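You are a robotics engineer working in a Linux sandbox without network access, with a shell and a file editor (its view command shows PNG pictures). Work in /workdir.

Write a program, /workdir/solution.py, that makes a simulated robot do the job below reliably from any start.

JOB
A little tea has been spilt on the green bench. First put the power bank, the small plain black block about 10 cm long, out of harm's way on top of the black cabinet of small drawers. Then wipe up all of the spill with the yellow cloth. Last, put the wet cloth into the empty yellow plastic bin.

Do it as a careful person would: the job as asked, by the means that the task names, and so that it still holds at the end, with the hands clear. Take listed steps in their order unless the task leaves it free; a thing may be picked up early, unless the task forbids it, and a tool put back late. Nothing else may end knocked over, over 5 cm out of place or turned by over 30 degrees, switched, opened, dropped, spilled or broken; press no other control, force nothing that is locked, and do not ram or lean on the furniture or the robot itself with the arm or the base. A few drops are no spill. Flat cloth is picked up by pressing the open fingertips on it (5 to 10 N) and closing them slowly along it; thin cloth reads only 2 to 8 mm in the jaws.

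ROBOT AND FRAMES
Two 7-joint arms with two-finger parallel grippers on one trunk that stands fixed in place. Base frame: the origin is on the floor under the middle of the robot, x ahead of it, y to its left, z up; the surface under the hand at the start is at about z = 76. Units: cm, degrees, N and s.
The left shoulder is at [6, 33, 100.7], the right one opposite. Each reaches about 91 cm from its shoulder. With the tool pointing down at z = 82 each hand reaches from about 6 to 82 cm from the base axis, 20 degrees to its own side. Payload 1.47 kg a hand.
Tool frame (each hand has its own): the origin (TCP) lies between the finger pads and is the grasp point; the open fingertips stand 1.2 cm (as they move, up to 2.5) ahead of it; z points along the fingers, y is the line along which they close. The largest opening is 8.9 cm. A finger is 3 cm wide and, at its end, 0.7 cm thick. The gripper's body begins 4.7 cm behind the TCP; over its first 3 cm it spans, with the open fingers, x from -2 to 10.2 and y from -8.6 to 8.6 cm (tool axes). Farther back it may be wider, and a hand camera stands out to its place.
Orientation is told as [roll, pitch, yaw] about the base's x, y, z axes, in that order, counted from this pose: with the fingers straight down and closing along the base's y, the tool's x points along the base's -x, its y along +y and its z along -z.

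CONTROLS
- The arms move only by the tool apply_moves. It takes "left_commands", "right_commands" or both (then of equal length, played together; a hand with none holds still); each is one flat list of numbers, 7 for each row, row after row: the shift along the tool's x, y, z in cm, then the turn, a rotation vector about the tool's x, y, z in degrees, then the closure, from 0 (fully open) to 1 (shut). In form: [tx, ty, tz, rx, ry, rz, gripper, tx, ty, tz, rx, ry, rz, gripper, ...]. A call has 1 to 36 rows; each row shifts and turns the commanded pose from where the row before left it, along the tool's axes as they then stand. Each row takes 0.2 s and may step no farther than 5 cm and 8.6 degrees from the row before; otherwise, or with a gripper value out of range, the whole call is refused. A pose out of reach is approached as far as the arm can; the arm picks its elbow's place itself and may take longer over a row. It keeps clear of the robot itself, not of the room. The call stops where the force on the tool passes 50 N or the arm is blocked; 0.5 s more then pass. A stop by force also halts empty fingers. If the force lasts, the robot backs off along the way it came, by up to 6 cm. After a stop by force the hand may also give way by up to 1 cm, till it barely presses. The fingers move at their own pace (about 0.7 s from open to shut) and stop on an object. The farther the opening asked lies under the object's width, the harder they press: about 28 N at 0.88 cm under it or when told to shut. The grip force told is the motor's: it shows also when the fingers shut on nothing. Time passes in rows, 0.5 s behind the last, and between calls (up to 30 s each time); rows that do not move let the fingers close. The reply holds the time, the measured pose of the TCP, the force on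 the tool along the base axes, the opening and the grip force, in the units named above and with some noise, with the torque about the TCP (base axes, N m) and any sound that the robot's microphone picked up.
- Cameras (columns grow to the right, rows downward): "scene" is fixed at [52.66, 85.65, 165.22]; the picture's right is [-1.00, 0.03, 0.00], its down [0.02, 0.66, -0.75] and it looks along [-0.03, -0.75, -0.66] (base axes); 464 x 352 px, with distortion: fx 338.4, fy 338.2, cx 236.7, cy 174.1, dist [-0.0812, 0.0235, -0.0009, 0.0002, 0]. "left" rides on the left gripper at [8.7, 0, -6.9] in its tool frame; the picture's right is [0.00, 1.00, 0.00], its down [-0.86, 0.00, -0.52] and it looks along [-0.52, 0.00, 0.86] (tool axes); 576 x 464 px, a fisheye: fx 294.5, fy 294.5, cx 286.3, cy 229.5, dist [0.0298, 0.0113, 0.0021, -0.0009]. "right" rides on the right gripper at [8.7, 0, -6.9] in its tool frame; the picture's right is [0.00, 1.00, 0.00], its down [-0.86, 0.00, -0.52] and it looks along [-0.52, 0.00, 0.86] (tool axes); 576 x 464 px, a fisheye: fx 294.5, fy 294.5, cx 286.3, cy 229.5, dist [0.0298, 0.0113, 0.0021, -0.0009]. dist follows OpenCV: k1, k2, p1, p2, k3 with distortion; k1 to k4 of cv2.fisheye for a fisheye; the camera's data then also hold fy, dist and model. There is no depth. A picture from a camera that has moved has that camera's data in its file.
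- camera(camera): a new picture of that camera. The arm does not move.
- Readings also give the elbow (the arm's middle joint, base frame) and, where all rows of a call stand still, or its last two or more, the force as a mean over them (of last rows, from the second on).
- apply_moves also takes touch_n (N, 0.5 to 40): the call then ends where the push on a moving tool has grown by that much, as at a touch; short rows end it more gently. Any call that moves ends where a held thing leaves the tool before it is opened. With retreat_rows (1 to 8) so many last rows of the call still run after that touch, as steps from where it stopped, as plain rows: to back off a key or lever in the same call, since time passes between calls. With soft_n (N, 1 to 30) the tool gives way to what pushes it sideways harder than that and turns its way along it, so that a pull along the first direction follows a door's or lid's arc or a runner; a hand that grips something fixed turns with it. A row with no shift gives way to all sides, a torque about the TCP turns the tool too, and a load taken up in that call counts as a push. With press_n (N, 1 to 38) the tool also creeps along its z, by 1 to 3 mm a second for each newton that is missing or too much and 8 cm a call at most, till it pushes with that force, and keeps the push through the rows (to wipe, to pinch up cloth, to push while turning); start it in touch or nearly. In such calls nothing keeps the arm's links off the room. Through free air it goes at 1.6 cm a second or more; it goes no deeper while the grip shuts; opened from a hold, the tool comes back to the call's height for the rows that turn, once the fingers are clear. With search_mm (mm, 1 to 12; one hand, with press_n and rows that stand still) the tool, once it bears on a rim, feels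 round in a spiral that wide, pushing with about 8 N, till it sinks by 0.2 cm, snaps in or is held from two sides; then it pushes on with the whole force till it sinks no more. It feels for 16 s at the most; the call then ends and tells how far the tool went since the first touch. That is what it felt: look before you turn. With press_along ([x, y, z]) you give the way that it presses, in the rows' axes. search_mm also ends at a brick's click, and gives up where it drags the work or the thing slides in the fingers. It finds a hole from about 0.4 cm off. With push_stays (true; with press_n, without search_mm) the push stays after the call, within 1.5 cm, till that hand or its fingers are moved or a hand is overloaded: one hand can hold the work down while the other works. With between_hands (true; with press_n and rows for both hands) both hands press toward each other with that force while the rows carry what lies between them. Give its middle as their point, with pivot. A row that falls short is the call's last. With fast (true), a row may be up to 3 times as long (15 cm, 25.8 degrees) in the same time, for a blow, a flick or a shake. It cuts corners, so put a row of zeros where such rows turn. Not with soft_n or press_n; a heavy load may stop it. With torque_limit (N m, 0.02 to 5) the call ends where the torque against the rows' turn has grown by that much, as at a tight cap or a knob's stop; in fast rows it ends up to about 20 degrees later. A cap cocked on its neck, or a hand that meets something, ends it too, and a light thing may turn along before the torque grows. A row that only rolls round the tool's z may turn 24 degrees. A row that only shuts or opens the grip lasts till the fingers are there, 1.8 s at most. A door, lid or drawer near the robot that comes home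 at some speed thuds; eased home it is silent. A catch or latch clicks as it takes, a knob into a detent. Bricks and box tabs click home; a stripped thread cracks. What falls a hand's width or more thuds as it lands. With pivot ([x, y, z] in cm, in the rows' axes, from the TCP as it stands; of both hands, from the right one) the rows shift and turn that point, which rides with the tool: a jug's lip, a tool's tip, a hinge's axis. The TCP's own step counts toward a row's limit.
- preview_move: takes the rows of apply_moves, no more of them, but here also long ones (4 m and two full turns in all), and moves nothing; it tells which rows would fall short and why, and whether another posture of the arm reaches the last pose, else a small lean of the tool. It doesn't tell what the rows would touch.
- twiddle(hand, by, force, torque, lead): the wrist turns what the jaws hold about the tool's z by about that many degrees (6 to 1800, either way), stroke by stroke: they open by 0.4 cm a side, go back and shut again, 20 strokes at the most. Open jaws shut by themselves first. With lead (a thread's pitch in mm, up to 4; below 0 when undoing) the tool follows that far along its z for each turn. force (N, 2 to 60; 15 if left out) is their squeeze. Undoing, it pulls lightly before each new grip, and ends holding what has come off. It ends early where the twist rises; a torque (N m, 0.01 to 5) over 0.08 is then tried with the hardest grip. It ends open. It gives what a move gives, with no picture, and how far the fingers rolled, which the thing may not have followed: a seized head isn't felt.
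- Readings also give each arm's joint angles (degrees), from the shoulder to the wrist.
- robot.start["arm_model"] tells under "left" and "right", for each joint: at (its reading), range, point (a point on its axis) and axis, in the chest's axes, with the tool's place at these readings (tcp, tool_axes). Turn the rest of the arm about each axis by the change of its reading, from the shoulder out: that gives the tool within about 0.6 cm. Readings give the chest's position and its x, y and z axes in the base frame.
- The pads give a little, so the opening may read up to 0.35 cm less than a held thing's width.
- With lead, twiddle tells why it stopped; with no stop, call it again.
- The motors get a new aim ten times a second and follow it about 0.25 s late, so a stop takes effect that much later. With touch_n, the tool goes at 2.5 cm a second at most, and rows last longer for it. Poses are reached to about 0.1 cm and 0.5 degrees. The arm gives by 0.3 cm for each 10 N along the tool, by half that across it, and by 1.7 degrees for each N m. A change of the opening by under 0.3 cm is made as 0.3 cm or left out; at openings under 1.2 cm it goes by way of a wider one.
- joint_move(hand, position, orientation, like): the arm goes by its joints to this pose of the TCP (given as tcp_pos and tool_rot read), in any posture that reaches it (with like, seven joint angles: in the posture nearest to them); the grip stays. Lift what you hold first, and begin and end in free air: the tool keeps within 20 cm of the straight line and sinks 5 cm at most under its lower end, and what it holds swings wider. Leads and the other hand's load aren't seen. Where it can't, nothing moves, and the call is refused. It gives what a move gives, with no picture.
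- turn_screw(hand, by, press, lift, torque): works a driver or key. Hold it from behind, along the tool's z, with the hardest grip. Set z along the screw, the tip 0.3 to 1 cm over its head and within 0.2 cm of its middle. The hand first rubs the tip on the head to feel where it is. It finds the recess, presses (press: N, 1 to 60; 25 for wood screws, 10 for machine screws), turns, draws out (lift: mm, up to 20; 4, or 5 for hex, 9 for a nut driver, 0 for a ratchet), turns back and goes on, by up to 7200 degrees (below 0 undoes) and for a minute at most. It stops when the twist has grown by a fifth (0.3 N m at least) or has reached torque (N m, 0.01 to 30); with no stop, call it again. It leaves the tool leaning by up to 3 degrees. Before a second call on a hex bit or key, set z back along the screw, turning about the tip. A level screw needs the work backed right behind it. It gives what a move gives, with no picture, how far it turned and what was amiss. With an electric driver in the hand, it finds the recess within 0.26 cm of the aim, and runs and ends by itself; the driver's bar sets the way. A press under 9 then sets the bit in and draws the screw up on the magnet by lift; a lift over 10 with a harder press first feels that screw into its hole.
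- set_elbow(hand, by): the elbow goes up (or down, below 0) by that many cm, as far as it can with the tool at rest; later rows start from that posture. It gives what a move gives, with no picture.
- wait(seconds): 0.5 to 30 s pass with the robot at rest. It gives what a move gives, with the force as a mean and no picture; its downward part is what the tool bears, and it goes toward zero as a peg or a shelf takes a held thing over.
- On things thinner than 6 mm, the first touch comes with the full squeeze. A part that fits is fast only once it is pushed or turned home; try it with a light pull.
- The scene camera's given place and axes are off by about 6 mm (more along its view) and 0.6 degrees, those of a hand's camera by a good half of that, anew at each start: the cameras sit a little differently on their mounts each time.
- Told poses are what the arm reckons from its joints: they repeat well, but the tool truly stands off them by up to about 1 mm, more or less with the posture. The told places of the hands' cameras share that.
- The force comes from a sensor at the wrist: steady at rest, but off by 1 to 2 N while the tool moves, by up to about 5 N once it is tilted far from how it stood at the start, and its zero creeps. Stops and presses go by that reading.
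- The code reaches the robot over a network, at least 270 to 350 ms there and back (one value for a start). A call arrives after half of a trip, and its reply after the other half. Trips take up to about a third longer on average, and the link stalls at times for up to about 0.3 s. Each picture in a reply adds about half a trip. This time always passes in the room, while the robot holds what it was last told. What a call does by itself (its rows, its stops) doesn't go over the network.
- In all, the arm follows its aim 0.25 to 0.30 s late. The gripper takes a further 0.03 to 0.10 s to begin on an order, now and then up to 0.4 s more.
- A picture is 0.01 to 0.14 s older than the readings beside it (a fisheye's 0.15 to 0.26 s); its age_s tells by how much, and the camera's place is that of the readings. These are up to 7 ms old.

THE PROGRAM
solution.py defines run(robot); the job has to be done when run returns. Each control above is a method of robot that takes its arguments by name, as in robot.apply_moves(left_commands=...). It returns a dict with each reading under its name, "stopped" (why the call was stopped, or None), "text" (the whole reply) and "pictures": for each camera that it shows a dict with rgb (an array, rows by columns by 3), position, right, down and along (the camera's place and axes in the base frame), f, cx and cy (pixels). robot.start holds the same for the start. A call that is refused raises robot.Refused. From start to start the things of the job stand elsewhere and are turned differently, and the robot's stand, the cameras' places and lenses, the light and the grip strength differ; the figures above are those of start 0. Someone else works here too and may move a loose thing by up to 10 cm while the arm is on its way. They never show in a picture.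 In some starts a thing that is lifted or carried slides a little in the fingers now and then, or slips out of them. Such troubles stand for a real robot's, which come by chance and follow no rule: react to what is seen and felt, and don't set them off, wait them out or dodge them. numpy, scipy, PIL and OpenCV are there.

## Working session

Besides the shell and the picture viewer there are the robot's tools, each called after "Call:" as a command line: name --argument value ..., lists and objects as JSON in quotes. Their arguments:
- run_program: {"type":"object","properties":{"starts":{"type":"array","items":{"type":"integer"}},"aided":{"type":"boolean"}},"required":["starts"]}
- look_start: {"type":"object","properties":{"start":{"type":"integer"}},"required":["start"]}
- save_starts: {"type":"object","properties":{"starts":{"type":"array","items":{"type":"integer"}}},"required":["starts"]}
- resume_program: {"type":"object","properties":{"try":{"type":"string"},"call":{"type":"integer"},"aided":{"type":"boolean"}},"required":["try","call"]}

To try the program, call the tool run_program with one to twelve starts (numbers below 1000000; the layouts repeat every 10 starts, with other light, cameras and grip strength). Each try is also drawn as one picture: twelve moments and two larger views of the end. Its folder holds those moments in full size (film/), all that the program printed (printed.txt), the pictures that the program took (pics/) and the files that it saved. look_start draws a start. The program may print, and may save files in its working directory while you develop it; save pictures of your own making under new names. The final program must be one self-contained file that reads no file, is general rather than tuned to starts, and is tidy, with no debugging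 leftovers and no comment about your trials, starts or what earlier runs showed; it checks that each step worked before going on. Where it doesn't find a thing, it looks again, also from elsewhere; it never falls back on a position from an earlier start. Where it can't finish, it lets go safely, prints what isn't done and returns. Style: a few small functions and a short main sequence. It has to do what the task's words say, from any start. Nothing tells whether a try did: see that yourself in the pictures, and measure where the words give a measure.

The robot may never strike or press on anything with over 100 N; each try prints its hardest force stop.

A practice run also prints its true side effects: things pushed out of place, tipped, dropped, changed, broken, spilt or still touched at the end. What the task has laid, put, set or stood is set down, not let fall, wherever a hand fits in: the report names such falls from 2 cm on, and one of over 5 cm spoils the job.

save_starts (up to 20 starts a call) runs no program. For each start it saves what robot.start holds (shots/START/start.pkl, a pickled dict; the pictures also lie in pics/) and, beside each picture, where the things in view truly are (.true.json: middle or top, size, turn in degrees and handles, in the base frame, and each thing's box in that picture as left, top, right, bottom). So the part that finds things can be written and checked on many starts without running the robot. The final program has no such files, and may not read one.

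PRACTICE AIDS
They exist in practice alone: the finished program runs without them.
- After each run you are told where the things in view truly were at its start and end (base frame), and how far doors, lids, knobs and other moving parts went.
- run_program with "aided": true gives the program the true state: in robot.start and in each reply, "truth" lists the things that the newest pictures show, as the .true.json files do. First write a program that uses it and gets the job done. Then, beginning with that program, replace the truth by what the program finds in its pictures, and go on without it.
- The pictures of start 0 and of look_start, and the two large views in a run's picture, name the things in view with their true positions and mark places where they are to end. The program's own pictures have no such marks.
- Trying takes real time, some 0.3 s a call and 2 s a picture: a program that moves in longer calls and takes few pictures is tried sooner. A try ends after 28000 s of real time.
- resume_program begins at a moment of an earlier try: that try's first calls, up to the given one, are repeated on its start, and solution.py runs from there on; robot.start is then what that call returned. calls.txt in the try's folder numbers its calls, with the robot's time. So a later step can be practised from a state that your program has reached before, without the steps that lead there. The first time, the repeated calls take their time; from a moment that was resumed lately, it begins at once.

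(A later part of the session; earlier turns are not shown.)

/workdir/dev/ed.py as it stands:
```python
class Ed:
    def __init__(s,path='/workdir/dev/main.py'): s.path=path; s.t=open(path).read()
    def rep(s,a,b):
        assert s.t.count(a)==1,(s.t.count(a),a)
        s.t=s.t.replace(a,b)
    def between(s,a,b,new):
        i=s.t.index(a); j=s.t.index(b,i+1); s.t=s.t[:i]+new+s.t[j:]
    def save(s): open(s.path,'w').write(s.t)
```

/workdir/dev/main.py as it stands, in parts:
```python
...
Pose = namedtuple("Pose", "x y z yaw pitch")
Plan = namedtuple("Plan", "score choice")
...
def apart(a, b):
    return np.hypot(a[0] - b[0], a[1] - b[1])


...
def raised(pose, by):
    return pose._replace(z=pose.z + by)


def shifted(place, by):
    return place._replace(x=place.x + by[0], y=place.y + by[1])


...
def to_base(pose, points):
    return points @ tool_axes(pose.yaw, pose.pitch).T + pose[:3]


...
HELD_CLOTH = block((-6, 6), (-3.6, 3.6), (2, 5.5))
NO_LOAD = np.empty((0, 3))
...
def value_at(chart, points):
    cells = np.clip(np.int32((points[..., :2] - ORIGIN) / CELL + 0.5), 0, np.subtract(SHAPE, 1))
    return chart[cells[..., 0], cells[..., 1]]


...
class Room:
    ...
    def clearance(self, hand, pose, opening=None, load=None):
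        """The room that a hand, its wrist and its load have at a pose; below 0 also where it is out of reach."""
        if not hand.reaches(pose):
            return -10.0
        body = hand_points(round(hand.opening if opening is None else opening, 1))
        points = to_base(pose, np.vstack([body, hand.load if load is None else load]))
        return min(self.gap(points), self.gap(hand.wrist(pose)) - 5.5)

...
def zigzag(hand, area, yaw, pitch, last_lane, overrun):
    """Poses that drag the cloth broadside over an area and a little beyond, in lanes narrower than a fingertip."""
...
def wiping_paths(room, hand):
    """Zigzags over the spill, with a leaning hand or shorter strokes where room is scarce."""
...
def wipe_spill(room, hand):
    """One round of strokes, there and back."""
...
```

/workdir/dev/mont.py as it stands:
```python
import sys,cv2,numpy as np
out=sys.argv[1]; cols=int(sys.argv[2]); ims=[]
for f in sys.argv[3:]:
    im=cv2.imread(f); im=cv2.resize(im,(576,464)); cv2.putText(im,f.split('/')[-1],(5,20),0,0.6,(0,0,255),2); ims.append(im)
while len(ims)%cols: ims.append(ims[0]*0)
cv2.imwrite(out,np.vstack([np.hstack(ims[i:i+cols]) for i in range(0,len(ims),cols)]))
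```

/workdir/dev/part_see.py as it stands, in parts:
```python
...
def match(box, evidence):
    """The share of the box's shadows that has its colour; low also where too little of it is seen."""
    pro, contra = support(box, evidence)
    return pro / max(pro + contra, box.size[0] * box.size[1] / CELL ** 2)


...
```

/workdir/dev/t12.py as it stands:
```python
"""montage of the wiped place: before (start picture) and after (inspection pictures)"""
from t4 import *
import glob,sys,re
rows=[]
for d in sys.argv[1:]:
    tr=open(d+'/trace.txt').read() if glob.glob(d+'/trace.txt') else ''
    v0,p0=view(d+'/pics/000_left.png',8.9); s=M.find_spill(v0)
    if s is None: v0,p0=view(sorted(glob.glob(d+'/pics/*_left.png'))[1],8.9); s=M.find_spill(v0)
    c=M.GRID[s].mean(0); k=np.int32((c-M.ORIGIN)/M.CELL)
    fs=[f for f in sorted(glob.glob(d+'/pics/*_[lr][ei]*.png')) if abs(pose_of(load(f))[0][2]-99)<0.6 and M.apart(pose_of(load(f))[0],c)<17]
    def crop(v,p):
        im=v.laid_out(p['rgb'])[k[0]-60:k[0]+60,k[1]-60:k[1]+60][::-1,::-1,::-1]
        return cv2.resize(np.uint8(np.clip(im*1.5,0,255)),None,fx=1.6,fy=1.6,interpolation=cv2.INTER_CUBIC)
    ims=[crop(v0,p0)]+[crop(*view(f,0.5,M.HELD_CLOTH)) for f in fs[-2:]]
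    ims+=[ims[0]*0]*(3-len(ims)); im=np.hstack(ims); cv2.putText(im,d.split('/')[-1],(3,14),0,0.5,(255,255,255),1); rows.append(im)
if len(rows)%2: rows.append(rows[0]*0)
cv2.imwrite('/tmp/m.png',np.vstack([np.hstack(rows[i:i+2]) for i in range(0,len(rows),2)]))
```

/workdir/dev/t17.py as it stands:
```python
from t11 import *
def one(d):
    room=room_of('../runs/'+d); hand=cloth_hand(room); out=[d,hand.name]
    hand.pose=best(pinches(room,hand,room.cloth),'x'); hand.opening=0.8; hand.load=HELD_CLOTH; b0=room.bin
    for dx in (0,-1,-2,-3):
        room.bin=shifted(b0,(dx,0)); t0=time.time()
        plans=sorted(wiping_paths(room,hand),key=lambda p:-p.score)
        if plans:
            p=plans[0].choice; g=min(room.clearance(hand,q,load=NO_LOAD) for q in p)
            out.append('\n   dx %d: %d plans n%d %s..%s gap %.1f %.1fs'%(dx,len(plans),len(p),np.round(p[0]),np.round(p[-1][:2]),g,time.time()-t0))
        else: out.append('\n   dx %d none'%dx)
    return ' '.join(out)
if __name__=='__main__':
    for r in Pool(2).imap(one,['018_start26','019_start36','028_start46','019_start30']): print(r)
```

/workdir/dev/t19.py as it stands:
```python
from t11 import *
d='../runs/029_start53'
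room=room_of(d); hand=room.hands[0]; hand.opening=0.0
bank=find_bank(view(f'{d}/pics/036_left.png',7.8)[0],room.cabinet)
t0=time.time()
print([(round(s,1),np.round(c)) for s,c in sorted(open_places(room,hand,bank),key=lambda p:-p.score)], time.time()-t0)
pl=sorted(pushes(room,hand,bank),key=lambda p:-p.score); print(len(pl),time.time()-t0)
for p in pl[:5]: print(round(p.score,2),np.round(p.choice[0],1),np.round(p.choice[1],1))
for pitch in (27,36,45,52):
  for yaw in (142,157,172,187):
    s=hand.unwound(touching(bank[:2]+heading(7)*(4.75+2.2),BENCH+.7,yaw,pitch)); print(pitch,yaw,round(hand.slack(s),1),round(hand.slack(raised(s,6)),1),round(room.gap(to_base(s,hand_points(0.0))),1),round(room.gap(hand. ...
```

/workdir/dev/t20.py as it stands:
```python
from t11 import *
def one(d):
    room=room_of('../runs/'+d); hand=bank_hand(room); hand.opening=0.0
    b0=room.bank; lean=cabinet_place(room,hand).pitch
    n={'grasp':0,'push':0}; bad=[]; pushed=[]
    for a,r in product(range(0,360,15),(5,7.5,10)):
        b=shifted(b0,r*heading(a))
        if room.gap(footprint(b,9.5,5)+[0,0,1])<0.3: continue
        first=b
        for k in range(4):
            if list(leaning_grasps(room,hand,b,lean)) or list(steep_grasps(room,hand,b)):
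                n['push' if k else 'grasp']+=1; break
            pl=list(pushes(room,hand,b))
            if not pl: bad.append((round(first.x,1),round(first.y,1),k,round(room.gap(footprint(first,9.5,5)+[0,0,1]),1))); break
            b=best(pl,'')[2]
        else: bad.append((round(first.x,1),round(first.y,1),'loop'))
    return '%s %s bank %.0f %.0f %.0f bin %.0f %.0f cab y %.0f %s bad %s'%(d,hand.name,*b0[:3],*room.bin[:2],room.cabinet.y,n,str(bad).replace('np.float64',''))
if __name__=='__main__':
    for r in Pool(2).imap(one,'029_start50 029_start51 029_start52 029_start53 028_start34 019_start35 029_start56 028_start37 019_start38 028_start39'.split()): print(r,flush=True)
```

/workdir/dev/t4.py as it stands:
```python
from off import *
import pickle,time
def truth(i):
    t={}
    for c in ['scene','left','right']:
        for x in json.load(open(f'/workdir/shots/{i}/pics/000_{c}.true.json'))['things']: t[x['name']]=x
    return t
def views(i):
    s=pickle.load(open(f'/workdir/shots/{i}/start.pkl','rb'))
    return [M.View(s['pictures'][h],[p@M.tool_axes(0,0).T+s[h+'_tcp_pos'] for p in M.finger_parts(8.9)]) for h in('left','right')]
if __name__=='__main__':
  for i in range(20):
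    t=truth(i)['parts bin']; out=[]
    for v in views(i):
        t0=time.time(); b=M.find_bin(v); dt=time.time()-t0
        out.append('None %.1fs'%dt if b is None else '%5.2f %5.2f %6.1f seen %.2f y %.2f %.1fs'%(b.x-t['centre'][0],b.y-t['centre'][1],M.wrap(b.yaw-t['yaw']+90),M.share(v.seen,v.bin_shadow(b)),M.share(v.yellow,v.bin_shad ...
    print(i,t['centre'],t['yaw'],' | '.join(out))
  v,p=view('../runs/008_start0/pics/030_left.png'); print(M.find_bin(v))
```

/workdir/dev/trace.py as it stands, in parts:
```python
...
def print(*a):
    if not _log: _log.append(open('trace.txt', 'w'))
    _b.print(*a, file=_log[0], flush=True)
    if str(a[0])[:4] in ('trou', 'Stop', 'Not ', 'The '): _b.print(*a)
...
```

Call:
resume_program --try "runs/033_start66" --call 85 --aided true

```text
start 66: the program ran to its end; ended at 284 s after 69 calls; force stops 0; side effects: wiping cloth is still touched; picture: runs/034_start66/film.png
truly, at the start (base frame, cm): power bank middle [54.8, 26.4, 77.1], turned 41.0 degrees; parts cabinet top top [83.5, -7.0, 106.0], turned -90.0 degrees; microfibre cloth middle [34.4, -7.3, 76.3], its own corners [[28.5, -1.0, 76.5], [28.4, -12.6, 76.5], [39.9, -13.5, 76.3], [40.1, -1.8, 76.3]], 100% lying open; parts bin middle [55.3, 1.8, 82.2], turned -153.0 degrees
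truly, at the end (base frame, cm): power bank middle [83.4, -2.4, 107.1], turned -16.0 degrees; parts cabinet top top [83.5, -7.0, 106.0], turned -90.0 degrees; microfibre cloth middle [38.0, 17.4, 77.1], its own corners [[43.5, 19.2, 76.3], [33.7, 20.2, 76.3], [35.4, 13.0, 76.9], [42.5, 16.1, 76.3]], 34% lying open; parts bin middle [56.8, -2.6, 82.3], turned -139.0 degrees; earphone jack middle [46.6, 25.0, 76.3], turned -90.0 degrees; earphone cord middle [36.1, 31.2, 76.1]; used blue glove middle [36.7, 42.0, 81.3]; teal scrap pail middle [36.4, 42.4, 81.3], turned -90.0 degrees; phone middle [30.6, 54.8, 76.4], turned -102.0 degrees; tea bottle middle [43.3, 55.7, 85.0], turned -162.0 degrees; tea bottle cap middle [43.3, 55.7, 93.3], turned -162.0 degrees
truly, parts that move: top left parts cabinet drawer slides from 0 (shut) to 125 (open) mm: 0 at the start, 0 to 0 on the way, 0 at the end; top second parts cabinet drawer slides from 0 (shut) to 125 (open) mm: 0 at the start, 0 to 0 on the way, 0 at the end; second left parts cabinet drawer slides from 0 (shut) to 125 (open) mm: 0 at the start, 0 to 0 on the way, 0 at the end; third left parts cabinet drawer slides from 0 (shut) to 125 (open) mm: 0 at the start, 0 to 0 on the way, 0 at the end; bottom left parts cabinet drawer slides from 0 (shut) to 125 (open) mm: 0 at the start, 0 to 0 on the way, 0 at the end; third second parts cabinet drawer slides from 0 (shut) to 125 (open) mm: 0 at the start, 0 to 0 on the way, 0 at the end; bottom second parts cabinet drawer slides from 0 (shut) to 125 (open) mm: 0 at the start, 0 to 0 on the way, 0 at the end; packing box lid turns from 0 (shut) to 150 (open) degrees: -0 at the start, -0 to -0 on the way, -0 at the end
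The scenario is over
```

```bash
cd /workdir; cp dev/main_v7.py solution.py; python3 - <<'EOF'
import re
out=[]
for l in open('runs/034_start66/trace.txt'):
    if 'best' in l: print(l.strip())
    m=re.match(r"(\d+) t\d+ l n\d+ .*?(\[[-\d., ]+\]) \[.*?F (\[[-\d., ]+\])",l)
    if m: last=m.groups()
    if 'camera scene' in l: print(last, re.findall(r"\('parts bin', (.*?)\)",l))
EOF
ls runs/034_start66/pics | grep png | tr '\n' ' '
```

```text
best ["reach the cabinet's top"] -> Pose(82.55 -2.18 108.82 164.7 52.0)
best ['wipe'] -> 12 x Pose(31.20 3.50 78.93 0.0 0.0)
('4', '[31.3, 17.53, 79.01]', '[-0.8, -3.3, 6.3]') ['[55.3, 1.8, 82.2], -153.0']
('7', '[32.39, 17.9, 78.98]', '[-3.7, -1.5, 6.9]') ['[55.3, 1.8, 82.2], -153.0']
('10', '[32.81, 3.63, 78.98]', '[0.0, 2.7, 5.0]') ['[55.3, 1.8, 82.2], -153.0']
('13', '[33.86, 3.35, 78.99]', '[-3.4, 0.0, 5.3]') ['[55.3, 1.8, 82.2], -153.0']
('16', '[34.35, 17.45, 78.98]', '[-0.5, -3.3, 6.1]') ['[55.3, 1.8, 82.2], -153.0']
('19', '[35.32, 17.9, 78.96]', '[-4.1, -1.4, 7.4]') ['[55.3, 1.8, 82.2], -153.0']
('22', '[35.74, 3.63, 78.95]', '[-0.5, 3.7, 6.4]') ['[55.3, 1.8, 82.2], -153.0']
('25', '[36.74, 3.35, 78.96]', '[-3.5, 0.4, 5.6]') ['[55.3, 1.8, 82.2], -153.0']
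('28', '[37.13, 8.01, 78.99]', '[-1.3, -2.9, 6.1]') ['[55.3, 1.8, 82.2], -153.0']
('31', '[36.99, 12.84, 78.98]', '[-0.8, -3.0, 5.9]') ['[55.3, 1.8, 82.2], -153.0']
('34', '[37.0, 17.72, 78.96]', '[-0.2, -3.2, 6.1]') ['[55.3, 1.8, 82.2], -153.0']
('37', '[38.11, 17.91, 78.94]', '[-4.6, -0.5, 7.7]') ['[55.3, 1.8, 82.2], -153.0']
('40', '[38.65, 13.29, 78.95]', '[-0.9, 3.3, 6.2]') ['[55.3, 1.8, 82.2], -153.0']
('43', '[38.37, 8.32, 78.98]', '[-1.9, 4.4, 7.0]') ['[55.7, 0.3, 82.3], -148.0']
('46', '[38.35, 3.42, 79.0]', '[-2.2, 3.5, 4.2]') ['[56.8, -2.6, 82.3], -139.0']
('49', '[38.46, 7.81, 78.97]', '[-0.5, -2.9, 5.8]') ['[56.8, -2.6, 82.3], -139.0']
('52', '[38.42, 12.87, 78.96]', '[-0.9, -3.4, 6.7]') ['[56.8, -2.6, 82.3], -139.0']
('55', '[38.35, 17.81, 78.99]', '[-0.4, -2.3, 5.0]') ['[56.8, -2.6, 82.3], -139.0']
('58', '[38.34, 8.48, 78.97]', '[-0.3, 3.8, 6.7]') ['[56.8, -2.6, 82.3], -139.0']
('61', '[38.44, 12.51, 78.95]', '[-1.4, -3.2, 6.7]') ['[56.8, -2.6, 82.3], -139.0']
('64', '[38.46, 17.62, 78.95]', '[-1.1, -3.1, 6.4]') ['[56.8, -2.6, 82.3], -139.0']
114_left.png 115_right.png 121_scene.png 122_left.png 124_scene.png 125_left.png 127_scene.png 128_left.png 130_scene.png 131_left.png 133_scene.png 134_left.png 136_scene.png 137_left.png 139_scene.png 140_left.png 142_scene.png 143_left.png 145_scene.png 146_left.png 148_scene.png 149_left.png 151_scene.png 152_left.png 154_scene.png 155_left.png 157_scene.png 158_left.png 160_scene.png 161_left.png 163_scene.png 164_left.png 166_scene.png 167_left.png 169_scene.png 170_left.png 172_scene.png 173_left.png 175_scene.png 176_left.png 178_scene.png 179_left.png 181_scene.png 182_left.png 
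```

```bash
cd /workdir && P=runs/034_start66/pics; python3 dev/mont.py /tmp/m.png 3 $P/122_left.png $P/134_left.png $P/146_left.png $P/158_left.png $P/161_left.png $P/164_left.png
```

```text
(no output)
```

View /tmp/m.png

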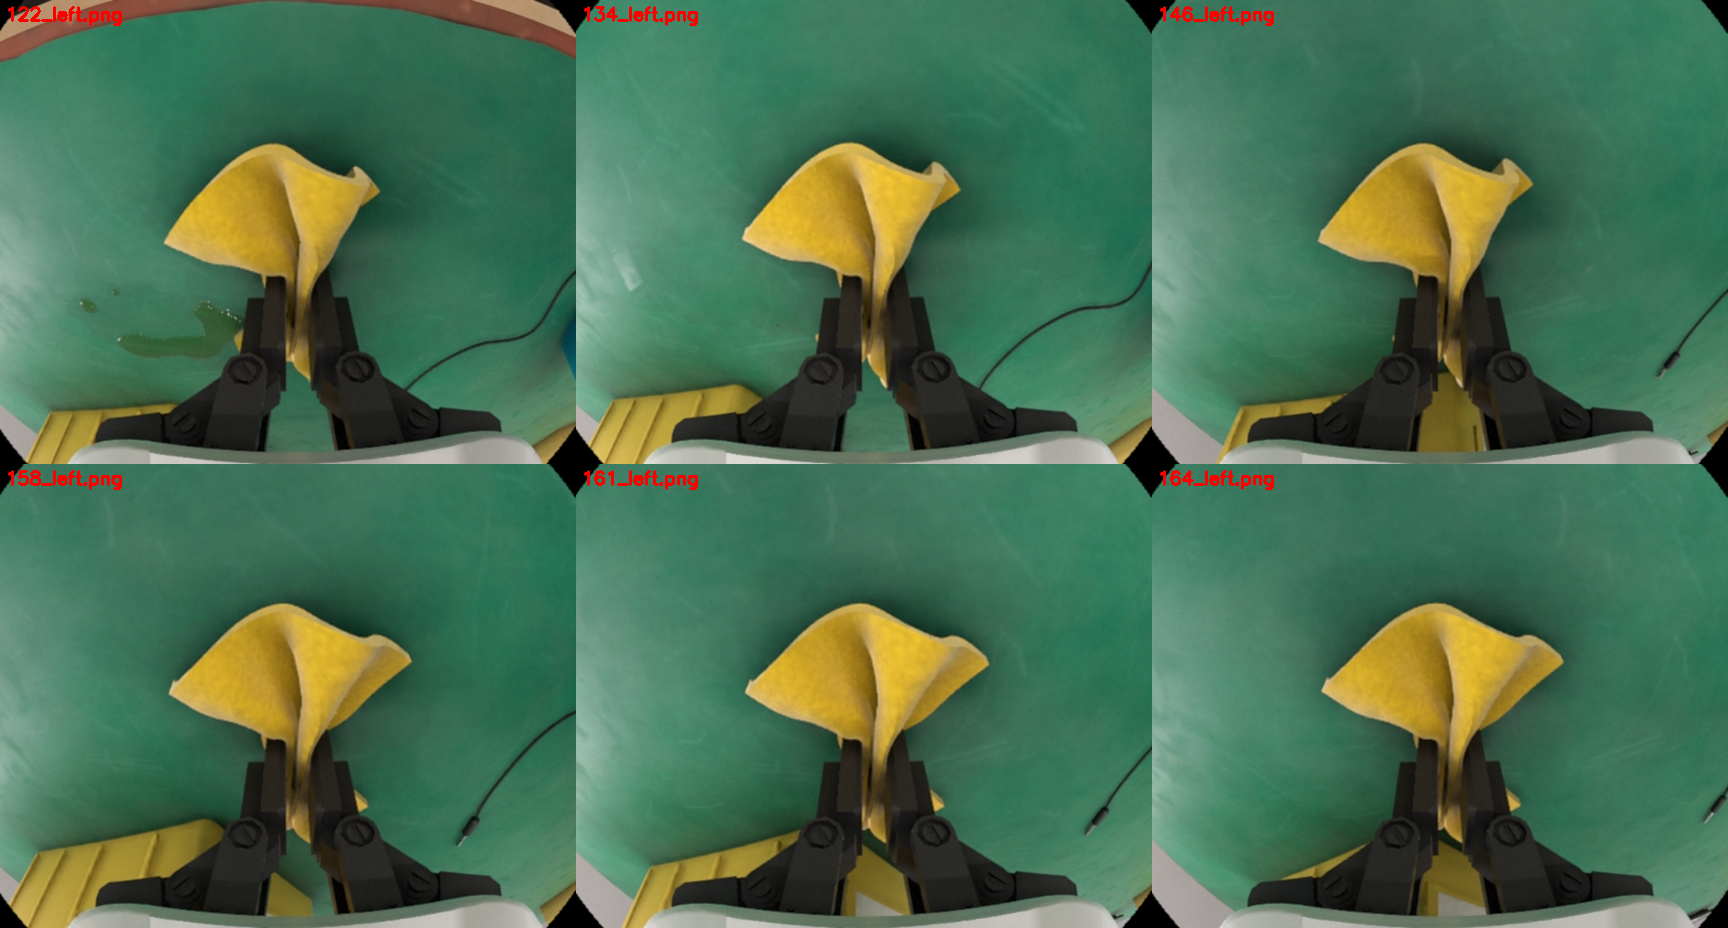

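```bash
cd /workdir/dev && python3 - <<'EOF'
from ed import Ed
e=Ed()
e.rep('''def stoops(pose):''','''def poses_between(start, end):
    return [Pose(*row) for row in np.linspace(start, end, int(apart(start, end) / 2) + 2)]


def stoops(pose):''')
e.between("def wiping_paths(room, hand):","def wipe_spill(",'''def wiping_paths(room, hand):
    """Zigzags over the spill. Where room is scarce they stop short, and the cloth's overhang wipes the rest."""
    for yaw, pitch, last_lane, overrun in product(range(0, 360, 15), (0, -15, 15), (1.0, -1.0, -3.0), (3.5, 1.0)):
        path = zigzag(hand, room.spill, yaw, pitch, last_lane, overrun)
        rim = poses_between(*path[:2]) + path[2:-2] + poses_between(*path[-2:])
        spare = min(room.clearance(hand, p) for p in rim)
        gap = spare if spare > 3 else min(room.clearance(hand, p, load=NO_LOAD) for p in rim)
        if gap > 0.8 and room.clearance(hand, path[0]) > 0.3:
            space = min(value_at(room.litter, to_base(p, HELD_CLOTH)).min() for p in path)
            effort = len(path) / 8 + abs(pitch) / 10 + abs(path[0].yaw - hand.pose.yaw) / 300
            yield Plan(min(gap, 3) + 2 * min(spare, 3) + min(space, 2) / 2 + last_lane + overrun - effort, path)


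''')
e.rep('''            stroke = way * (run_up - 1 + length)
            stops = (raised(start, 6), start, shifted(start, stroke / 2), shifted(start, stroke))
            gap = min(room.clearance(hand, pose) for pose in stops)
''','''            end = shifted(start, way * (run_up - 1 + length))
            gap = min(room.clearance(hand, pose) for pose in (raised(start, 6), *poses_between(start, end)))
''')
e.rep("(start, stops[-1], shifted(bank, length * way))","(start, end, shifted(bank, length * way))")
e.save()
EOF
sed -i "s/g=min(room.clearance(hand,q,load=NO_LOAD) for q in p)/rim=poses_between(*p[:2])+poses_between(*p[-2:]); g=min(room.clearance(hand,q,load=NO_LOAD) for q in rim); sp=min(room.clearance(hand,q) for q in rim)/; s/gap %.1f %.1fs'%(dx,len(plans),len(p),np.round(p\[0\]),np.round(p\[-1\]\[:2\]),g,/gap %.1f cloth %.1f %.1fs'%(dx,len(plans),len(p),np.round(p[0]),np.round(p[-1][:2],1),g,sp,/; s/'019_start30'/'033_start66','029_start56','019_start30'/" t17.py; python3 t17.py; python3 t11.py | cut -c1-110; python3 t19.py | sed -n 2,3p; python3 t20.py | cut -c1-160
```

```text
018_start26 left 
   dx 0: 21 plans n6 [32.  4. 79.  0.  0.]..[35.2 17.7] gap 1.9 cloth 1.9 13.0s 
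   dx -1: 10 plans n6 [32.  4. 79.  0.  0.]..[35.2 17.7] gap 0.9 cloth 0.9 12.7s 
   dx -2: 6 plans n6 [ 33.   4.  79.   0. -15.]..[35.5 17.7] gap 1.8 cloth -0.3 13.1s 
   dx -3: 2 plans n6 [ 33.   4.  79.   0. -15.]..[35.5 17.7] gap 0.8 cloth -0.3 13.2s
019_start36 left 
   dx 0: 21 plans n6 [32.  4. 79.  0.  0.]..[34.8 17.5] gap 2.1 cloth 2.1 12.3s 
   dx -1: 13 plans n6 [32.  4. 79.  0.  0.]..[34.8 17.5] gap 1.2 cloth 1.1 12.0s 
   dx -2: 6 plans n6 [ 32.   4.  79.   0. -15.]..[35.1 17.5] gap 2.1 cloth -0.3 12.3s 
   dx -3: 4 plans n6 [ 32.   4.  79.   0. -15.]..[35.1 17.5] gap 1.1 cloth -0.3 12.5s
028_start46 left 
   dx 0: 48 plans n6 [33.  2. 79. 15.  0.]..[31.7 16. ] gap 3.9 cloth 3.9 13.5s 
   dx -1: 35 plans n6 [33.  2. 79. 15.  0.]..[31.7 16. ] gap 3.0 cloth 3.0 13.3s 
   dx -2: 20 plans n6 [31.  3. 79.  0.  0.]..[33.8 16.5] gap 2.1 cloth 2.1 13.3s 
   dx -3: 16 plans n6 [31.  3. 79.  0.  0.]..[33.8 16.5] gap 1.1 cloth 1.1 13.6s
033_start66 left 
   dx 0: 22 plans n8 [ 29.   5.  79. -15.   0.]..[33.1  3.9] gap 2.7 cloth 2.7 14.3s 
   dx -1: 21 plans n8 [ 29.   5.  79. -15.   0.]..[33.1  3.9] gap 1.7 cloth 1.7 14.3s 
   dx -2: 9 plans n8 [ 29.   5.  79. -15.   0.]..[33.1  3.9] gap 0.8 cloth 0.8 14.4s 
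   dx -3: 6 plans n8 [ 30.   5.  79. -15. -15.]..[33.4  3.8] gap 1.7 cloth -0.3 14.2s
029_start56 left 
   dx 0: 38 plans n6 [31.  4. 79.  0.  0.]..[34.4 17.5] gap 3.1 cloth 3.1 13.0s 
   dx -1: 21 plans n6 [31.  4. 79.  0.  0.]..[34.4 17.5] gap 2.1 cloth 2.1 12.8s 
   dx -2: 20 plans n6 [31.  4. 79.  0.  0.]..[34.4 17.5] gap 1.1 cloth 1.1 12.9s 
   dx -3: 6 plans n6 [ 32.   4.  79.   0. -15.]..[34.7 17.5] gap 2.1 cloth -0.3 12.7s
019_start30 right 
   dx 0: 356 plans n14 [ 29.  22.  79. -75.   0.]..[42.2 16.4] gap 8.0 cloth 7.2 8.9s 
   dx -1: 350 plans n14 [ 29.  22.  79. -75.   0.]..[42.2 16.4] gap 7.4 cloth 6.6 8.8s 
   dx -2: 344 plans n14 [ 29.  22.  79. -75.   0.]..[42.2 16.4] gap 6.8 cloth 6.0 9.1s 
   dx -3: 329 plans n14 [ 29.  22.  79. -75.   0.]..[42.2 16.4] gap 6.2 cloth 5.4 9.1s
013_start11 right pinch, 378 plans 7.8s best 12.94 n10 [  36.   23.   79. -165.    0.] | [(33, 13, 99, -120, 0
013_start12 right pinch, 375 plans 7.9s best 12.75 n14 [ 29.  20.  79. -90.   0.] | [(35, 10, 99, -90, 0), (35
013_start13 right pinch, 364 plans 7.4s best 13.00 n12 [31.  3. 79. -0.  0.] | [(39, 10, 99, 0, 0), (47, 10, 9
013_start15 right pinch, 297 plans 7.8s best 12.75 n12 [  41.   27.   79. -165.    0.] | [(36, 17, 99, -150, 0
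018_start20 right pinch, 353 plans 7.4s best 12.75 n12 [  36.   28.   79. -165.    0.] | [(31, 17, 99, -150, 0
018_start22 right pinch, 378 plans 7.1s best 12.31 n12 [  36.   23.   79. -165.    0.] | [(32, 12, 99, -119, 0
018_start24 right pinch, 365 plans 7.1s best 13.00 n10 [  36.   17.   79. -165.    0.] | [(32, 7, 99, -119, 0)
018_start25 right pinch, 299 plans 7.5s best 13.00 n10 [  41.   27.   79. -165.    0.] | [(38, 16, 99, -119, 0
018_start26 left pinch, 21 plans 12.5s best 6.03 n6 [32.  4. 79.  0.  0.] | [(40, 10, 99, 0, 0), (47, 10, 99, 
018_start28 right pinch, 378 plans 7.5s best 12.75 n14 [ 29.  20.  79. -90.   0.] | [(35, 10, 99, -90, 0), (35
018_start29 right pinch, 343 plans 7.6s best 12.75 n14 [ 29.  25.  79. -90.   0.] | [(35, 15, 99, -89, 0), (35
012_start7 right pinch, 378 plans 7.2s best 13.00 n10 [39.  2. 79. 15.  0.] | [(43, 8, 99, -30, 0), (52, 2, 99
24 0.7671694755554199
4.75 [ 88.9  18.7  79.3 157.1  36. ] [ 77.   17.2  79.3 157.1  36. ]
029_start50 left bank 54 35 108 bin 62 -3 cab y 3 {'grasp': 72, 'push': 0} bad []
029_start51 left bank 48 15 111 bin 59 -15 cab y -2 {'grasp': 72, 'push': 0} bad []
029_start52 left bank 49 19 90 bin 57 -16 cab y -1 {'grasp': 72, 'push': 0} bad []
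029_start53 left bank 72 16 183 bin 53 -19 cab y -7 {'grasp': 43, 'push': 7} bad []
028_start34 left bank 54 21 45 bin 59 -18 cab y -8 {'grasp': 72, 'push': 0} bad []
019_start35 left bank 44 32 0 bin 64 -10 cab y 4 {'grasp': 71, 'push': 1} bad []
029_start56 left bank 55 26 220 bin 56 2 cab y -9 {'grasp': 62, 'push': 3} bad []
028_start37 left bank 57 10 207 bin 59 -19 cab y -8 {'grasp': 72, 'push': 0} bad []
019_start38 left bank 69 24 149 bin 60 -15 cab y -2 {'grasp': 59, 'push': 0} bad []
028_start39 left bank 51 12 137 bin 60 -5 cab y 4 {'grasp': 53, 'push': 0} bad []
```

```bash
cd /workdir && cp dev/main.py dev/main_v8.py && cp dev/main.py solution.py && python3 -c "import solution; print('ok')" && awk 'length>125' solution.py | wc -l; sed -n '/^def open_places/,/^def grip_bank/p; /^def zigzag/,/^def wipe_spill/p' solution.py
```

```text
ok
0
def open_places(room, hand, bank):
    """Shifts square to the bank's sides that keep it within reach, at best to where the fingers get round it."""
    def space(shift):
        return room.gap(footprint(shifted(bank, shift), *BANK_SIZE[:2]) + [0, 0, 1])

    for side, length in product(range(4), (5, 10)):
        way = heading(bank.yaw + 90 * side)
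        goal = shifted(bank, length * way)
        free = min(space(part * way) for part in range(2, length + 1)) > min(space(0 * way), 1.5) - 1
        if free and floor_space(room, goal) > 0 and apart(goal, hand.shoulder) < max(apart(bank, hand.shoulder), 72):
            grasp = max((plan.score for plan in steep_grasps(room, hand, goal)), default=-3)
            yield Plan(grasp + min(space(length * way), 8) / 2 + min(space(25 * way), 8) / 8, (side, length))


def pushes(room, hand, bank):
    """Strokes of the shut fingertips against a side of the bank that bring it into the open."""
    styles = list(product((3.0, 2.2), (0, -1.5, 1.5), range(0, 360, 15), (0, -15, 15, -27, 27, -36, 36)))
    for (score, (side, length)), (run_up, aside, turn, pitch) in product(open_places(room, hand, bank), styles):
        way, across = heading(bank.yaw + 90 * side), heading(bank.yaw + 90 * side + 90)
        behind = bank[:2] - way * (BANK_SIZE[side % 2] / 2 + run_up) + across * aside
        start = hand.unwound(touching(behind, BENCH + 0.7, bank.yaw + turn, pitch))
        if room.clearance(hand, start) > 0.3:
            end = shifted(start, way * (run_up - 1 + length))
            gap = min(room.clearance(hand, pose) for pose in (raised(start, 6), *poses_between(start, end)))
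            if gap > 0.3:
                effort = (abs(pitch) + abs(wrap(turn, 90))) / 30 + abs(aside)
                yield Plan(score + min(gap, 2) + run_up - effort, (start, end, shifted(bank, length * way)))


def push_bank_out(room, hand):
    """Move the bank on where it lies too far off or too near something for the fingers to get round it."""
    hand.grip(0.0, rows=1)
    start, end, room.bank = best(pushes(room, hand, room.bank), "push the power bank out")
    room.travel(hand, raised(start, 6))
    hand.move(raised(start, 3))
    if not hand.feel(start, force=5):
        hand.feel(end, force=20)
    hand.draw_back()


def grip_bank(hand, bank):
def zigzag(hand, area, yaw, pitch, last_lane, overrun):
    """Poses that drag the cloth broadside over an area and a little beyond, in lanes narrower than a fingertip."""
    extent = in_frame_of(Box(0, 0, yaw, None), GRID[area])
    low, high = extent.min(0) - (1.0, overrun), extent.max(0) + (last_lane, overrun)
    lanes = np.linspace(low[0], high[0], int(abs(high[0] - low[0]) / 1.6) + 2)
    ends = [(a, b) for i, a in enumerate(lanes) for b in (low[1], high[1])[::(-1) ** i]]
    return hand.aligned([touching(heading(yaw) * a + heading(yaw + 90) * b, BENCH + 0.5, yaw, pitch) for a, b in ends])


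def wiping_paths(room, hand):
    """Zigzags over the spill. Where room is scarce they stop short, and the cloth's overhang wipes the rest."""
    for yaw, pitch, last_lane, overrun in product(range(0, 360, 15), (0, -15, 15), (1.0, -1.0, -3.0), (3.5, 1.0)):
        path = zigzag(hand, room.spill, yaw, pitch, last_lane, overrun)
        rim = poses_between(*path[:2]) + path[2:-2] + poses_between(*path[-2:])
        spare = min(room.clearance(hand, p) for p in rim)
        gap = spare if spare > 3 else min(room.clearance(hand, p, load=NO_LOAD) for p in rim)
        if gap > 0.8 and room.clearance(hand, path[0]) > 0.3:
            space = min(value_at(room.litter, to_base(p, HELD_CLOTH)).min() for p in path)
            effort = len(path) / 8 + abs(pitch) / 10 + abs(path[0].yaw - hand.pose.yaw) / 300
            yield Plan(min(gap, 3) + 2 * min(spare, 3) + min(space, 2) / 2 + last_lane + overrun - effort, path)


def wipe_spill(room, hand):
```

Call:
run_program --starts '[76,86,73,64,65]'

```text
start 76: the program ran to its end; ended at 237 s after 87 calls; force stops 0; side effects: none; picture: runs/035_start76/film.png
truly, at the start (base frame, cm): power bank middle [54.8, 26.4, 77.1], turned 41.0 degrees; parts cabinet top top [83.5, -7.0, 106.0], turned -90.0 degrees; microfibre cloth middle [34.4, -7.3, 76.3], its own corners [[28.5, -1.0, 76.5], [28.4, -12.6, 76.5], [39.9, -13.5, 76.3], [40.1, -1.8, 76.3]], 100% lying open; parts bin middle [55.3, 1.8, 82.2], turned -153.0 degrees
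truly, at the end (base frame, cm): power bank middle [83.2, -2.3, 107.1], turned -16.0 degrees; parts cabinet top top [83.5, -7.0, 106.0], turned -90.0 degrees; microfibre cloth middle [54.5, 2.1, 77.3], its own corners [[51.1, 7.2, 76.7], [55.7, -3.2, 76.7], [61.3, -0.7, 76.7], [55.3, 8.1, 76.7]], 62% lying open; parts bin middle [55.3, 1.8, 82.3], turned -153.0 degrees; tea bottle cap middle [43.3, 55.7, 93.3], turned -162.0 degrees; used blue glove middle [36.7, 42.0, 81.3]; tea bottle middle [43.3, 55.7, 85.0], turned -162.0 degrees; teal scrap pail middle [36.4, 42.4, 81.3], turned -90.0 degrees; earphone middle [29.3, 41.2, 76.7], turned -85.0 degrees; phone middle [30.6, 54.8, 76.4], turned -102.0 degrees
truly, parts that move: top left parts cabinet drawer slides from 0 (shut) to 125 (open) mm: 0 at the start, 0 to 0 on the way, 0 at the end; top second parts cabinet drawer slides from 0 (shut) to 125 (open) mm: 0 at the start, 0 to 0 on the way, 0 at the end; second left parts cabinet drawer slides from 0 (shut) to 125 (open) mm: 0 at the start, 0 to 0 on the way, 0 at the end; third left parts cabinet drawer slides from 0 (shut) to 125 (open) mm: 0 at the start, 0 to 0 on the way, 0 at the end; bottom left parts cabinet drawer slides from 0 (shut) to 125 (open) mm: 0 at the start, 0 to 0 on the way, 0 at the end; third second parts cabinet drawer slides from 0 (shut) to 125 (open) mm: 0 at the start, 0 to 0 on the way, 0 at the end; bottom second parts cabinet drawer slides from 0 (shut) to 125 (open) mm: 0 at the start, 0 to 0 on the way, 0 at the end; second second parts cabinet drawer slides from 0 (shut) to 125 (open) mm: 0 at the start, 0 to 0 on the way, 0 at the end
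The job is done.

start 86: the program ran to its end; ended at 235 s after 84 calls; force stops 0; side effects: none; picture: runs/035_start86/film.png
truly, at the start (base frame, cm): power bank middle [54.8, 26.4, 77.1], turned 41.0 degrees; parts cabinet top top [83.5, -7.0, 106.0], turned -90.0 degrees; microfibre cloth middle [34.4, -7.3, 76.3], its own corners [[28.5, -1.0, 76.5], [28.4, -12.6, 76.5], [39.9, -13.5, 76.3], [40.1, -1.8, 76.3]], 100% lying open; parts bin middle [55.3, 1.8, 82.2], turned -153.0 degrees
truly, at the end (base frame, cm): power bank middle [83.3, -1.7, 107.1], turned -15.0 degrees; parts cabinet top top [83.5, -7.0, 106.0], turned -90.0 degrees; microfibre cloth middle [55.3, 2.5, 77.4], its own corners [[59.3, -2.5, 76.7], [54.9, 7.8, 76.6], [51.1, 7.3, 76.7], [52.4, -3.6, 76.7]], 55% lying open; parts bin middle [55.3, 1.8, 82.3], turned -153.0 degrees; tea bottle cap middle [43.3, 55.7, 93.3], turned -162.0 degrees; used blue glove middle [36.7, 42.0, 81.3]; tea bottle middle [43.3, 55.7, 85.0], turned -162.0 degrees; teal scrap pail middle [36.4, 42.4, 81.3], turned -90.0 degrees; earphone middle [29.3, 41.2, 76.7], turned -85.0 degrees; phone middle [30.6, 54.8, 76.4], turned -102.0 degrees
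truly, parts that move: top left parts cabinet drawer slides from 0 (shut) to 125 (open) mm: 0 at the start, 0 to 0 on the way, 0 at the end; top second parts cabinet drawer slides from 0 (shut) to 125 (open) mm: 0 at the start, 0 to 0 on the way, 0 at the end; second left parts cabinet drawer slides from 0 (shut) to 125 (open) mm: 0 at the start, 0 to 0 on the way, 0 at the end; third left parts cabinet drawer slides from 0 (shut) to 125 (open) mm: 0 at the start, 0 to 0 on the way, 0 at the end; bottom left parts cabinet drawer slides from 0 (shut) to 125 (open) mm: 0 at the start, 0 to 0 on the way, 0 at the end; third second parts cabinet drawer slides from 0 (shut) to 125 (open) mm: 0 at the start, 0 to 0 on the way, 0 at the end; bottom second parts cabinet drawer slides from 0 (shut) to 125 (open) mm: 0 at the start, 0 to 0 on the way, 0 at the end; second second parts cabinet drawer slides from 0 (shut) to 125 (open) mm: 0 at the start, 0 to 0 on the way, 0 at the end
The job is done.

start 73: the program ran to its end; ended at 258 s after 98 calls; force stops 0; side effects: none; picture: runs/035_start73/film.png
truly, at the start (base frame, cm): power bank middle [72.0, 15.5, 77.1], turned 7.0 degrees; parts cabinet top top [83.5, -7.0, 106.0], turned -90.0 degrees; microfibre cloth middle [34.4, -7.3, 76.3], its own corners [[28.5, -1.0, 76.5], [28.4, -12.6, 76.5], [39.9, -13.5, 76.3], [40.1, -1.8, 76.3]], 100% lying open; parts bin middle [53.5, -19.6, 82.2], turned -151.0 degrees
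truly, at the end (base frame, cm): power bank middle [82.8, -3.2, 107.1], turned -16.0 degrees; parts cabinet top top [83.5, -7.0, 106.0], turned -90.0 degrees; microfibre cloth middle [53.8, -21.0, 77.6], its own corners [[53.6, -14.9, 76.7], [48.1, -18.9, 76.7], [55.2, -26.4, 76.7], [58.1, -22.6, 76.7]], 56% lying open; parts bin middle [53.5, -19.6, 82.3], turned -151.0 degrees; tea bottle cap middle [43.3, 55.7, 93.3], turned -162.0 degrees; tea bottle middle [43.3, 55.7, 85.0], turned -162.0 degrees; used blue glove middle [36.7, 42.0, 81.3]; teal scrap pail middle [36.4, 42.4, 81.3], turned -90.0 degrees; phone middle [30.6, 54.8, 76.4], turned -102.0 degrees
truly, parts that move: top left parts cabinet drawer slides from 0 (shut) to 125 (open) mm: 0 at the start, 0 to 0 on the way, 0 at the end; top second parts cabinet drawer slides from 0 (shut) to 125 (open) mm: 0 at the start, 0 to 0 on the way, 0 at the end; second left parts cabinet drawer slides from 0 (shut) to 125 (open) mm: 0 at the start, 0 to 0 on the way, 0 at the end; third left parts cabinet drawer slides from 0 (shut) to 125 (open) mm: 0 at the start, 0 to 0 on the way, 0 at the end; bottom left parts cabinet drawer slides from 0 (shut) to 125 (open) mm: 0 at the start, 0 to 0 on the way, 0 at the end; third second parts cabinet drawer slides from 0 (shut) to 125 (open) mm: 0 at the start, 0 to 0 on the way, 0 at the end; second second parts cabinet drawer slides from 0 (shut) to 125 (open) mm: 0 at the start, 0 to 0 on the way, 0 at the end; bottom second parts cabinet drawer slides from 0 (shut) to 125 (open) mm: 0 at the start, 0 to 0 on the way, 0 at the end
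The job is done.

start 64: the program ran to its end; ended at 289 s after 111 calls; force stops 0; side effects: none; picture: runs/035_start64/film.png
truly, at the start (base frame, cm): power bank middle [54.6, 20.0, 77.1], turned 43.0 degrees; parts cabinet top top [83.5, -7.0, 106.0], turned -90.0 degrees; microfibre cloth middle [34.4, -7.3, 76.3], its own corners [[28.5, -1.0, 76.5], [28.4, -12.6, 76.5], [39.9, -13.5, 76.3], [40.1, -1.8, 76.3]], 100% lying open; parts bin middle [59.5, -18.1, 82.2], turned -12.0 degrees
truly, at the end (base frame, cm): power bank middle [83.7, -1.4, 107.1], turned -16.0 degrees; parts cabinet top top [83.5, -7.0, 106.0], turned -90.0 degrees; microfibre cloth middle [59.9, -16.5, 77.5], its own corners [[58.5, -10.8, 76.7], [55.0, -20.3, 76.7], [62.4, -22.9, 77.2], [62.8, -11.8, 76.7]], 49% lying open; parts bin middle [59.5, -18.1, 82.3], turned -12.0 degrees; used blue glove middle [36.7, 42.0, 81.3]; teal scrap pail middle [36.4, 42.4, 81.3], turned -90.0 degrees
truly, parts that move: top left parts cabinet drawer slides from 0 (shut) to 125 (open) mm: 0 at the start, 0 to 0 on the way, 0 at the end; top second parts cabinet drawer slides from 0 (shut) to 125 (open) mm: 0 at the start, 0 to 0 on the way, 0 at the end; second left parts cabinet drawer slides from 0 (shut) to 125 (open) mm: 0 at the start, 0 to 0 on the way, 0 at the end; third left parts cabinet drawer slides from 0 (shut) to 125 (open) mm: 0 at the start, 0 to 0 on the way, 0 at the end; bottom left parts cabinet drawer slides from 0 (shut) to 125 (open) mm: 0 at the start, 0 to 0 on the way, 0 at the end; third second parts cabinet drawer slides from 0 (shut) to 125 (open) mm: 0 at the start, 0 to 0 on the way, 0 at the end; second second parts cabinet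 drawer slides from 0 (shut) to 125 (open) mm: 0 at the start, 0 to 0 on the way, 0 at the end; bottom second parts cabinet drawer slides from 0 (shut) to 125 (open) mm: 0 at the start, 0 to 0 on the way, 0 at the end
trouble: the power bank is not between the fingers
The job is done.

start 65: the program ran to its end; ended at 268 s after 98 calls; force stops 0; side effects: none; picture: runs/035_start65/film.png
truly, at the start (base frame, cm): power bank middle [43.7, 31.8, 77.1], turned 5.0 degrees; parts cabinet top top [88.5, 3.0, 106.0], turned -90.0 degrees; microfibre cloth middle [39.4, 2.7, 76.3], its own corners [[33.5, 9.0, 76.5], [33.4, -2.6, 76.5], [44.9, -3.5, 76.3], [45.1, 8.2, 76.3]], 100% lying open; parts bin middle [64.1, -10.3, 82.2], turned -85.0 degrees
truly, at the end (base frame, cm): power bank middle [88.1, 10.0, 107.1], turned -15.0 degrees; parts cabinet top top [88.5, 3.0, 106.0], turned -90.0 degrees; microfibre cloth middle [62.4, -10.2, 77.6], its own corners [[67.7, -5.8, 76.8], [57.4, -9.0, 76.7], [56.5, -11.7, 76.7], [66.5, -13.9, 76.6]], 53% lying open; parts bin middle [64.1, -10.3, 82.3], turned -85.0 degrees; tea bottle cap middle [48.3, 65.7, 93.3], turned -162.0 degrees; used blue glove middle [41.7, 52.0, 81.3]; teal scrap pail middle [41.4, 52.4, 81.3], turned -90.0 degrees; tea bottle middle [48.3, 65.7, 85.0], turned -162.0 degrees
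truly, parts that move: top left parts cabinet drawer slides from 0 (shut) to 125 (open) mm: 0 at the start, 0 to 0 on the way, 0 at the end; top second parts cabinet drawer slides from 0 (shut) to 125 (open) mm: 0 at the start, 0 to 0 on the way, 0 at the end; third left parts cabinet drawer slides from 0 (shut) to 125 (open) mm: 0 at the start, 0 to 0 on the way, 0 at the end; bottom left parts cabinet drawer slides from 0 (shut) to 125 (open) mm: 0 at the start, 0 to 0 on the way, 0 at the end; second left parts cabinet drawer slides from 0 (shut) to 125 (open) mm: 0 at the start, 0 to 0 on the way, 0 at the end; third second parts cabinet drawer slides from 0 (shut) to 125 (open) mm: 0 at the start, 0 to 0 on the way, 0 at the end; bottom second parts cabinet drawer slides from 0 (shut) to 125 (open) mm: 0 at the start, 0 to 0 on the way, 0 at the end; second second parts cabinet drawer slides from 0 (shut) to 125 (open) mm: 0 at the start, 0 to 0 on the way, 0 at the end
The job is done.
```

```bash
cd /workdir/dev && cmp main.py ../solution.py && echo same && python3 t12.py ../runs/035_start* && cp /tmp/m.png /tmp/spill035.png; ls ../runs | tail -6
```

```text
same
034_start66
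035_start64
035_start65
035_start73
035_start76
035_start86
```

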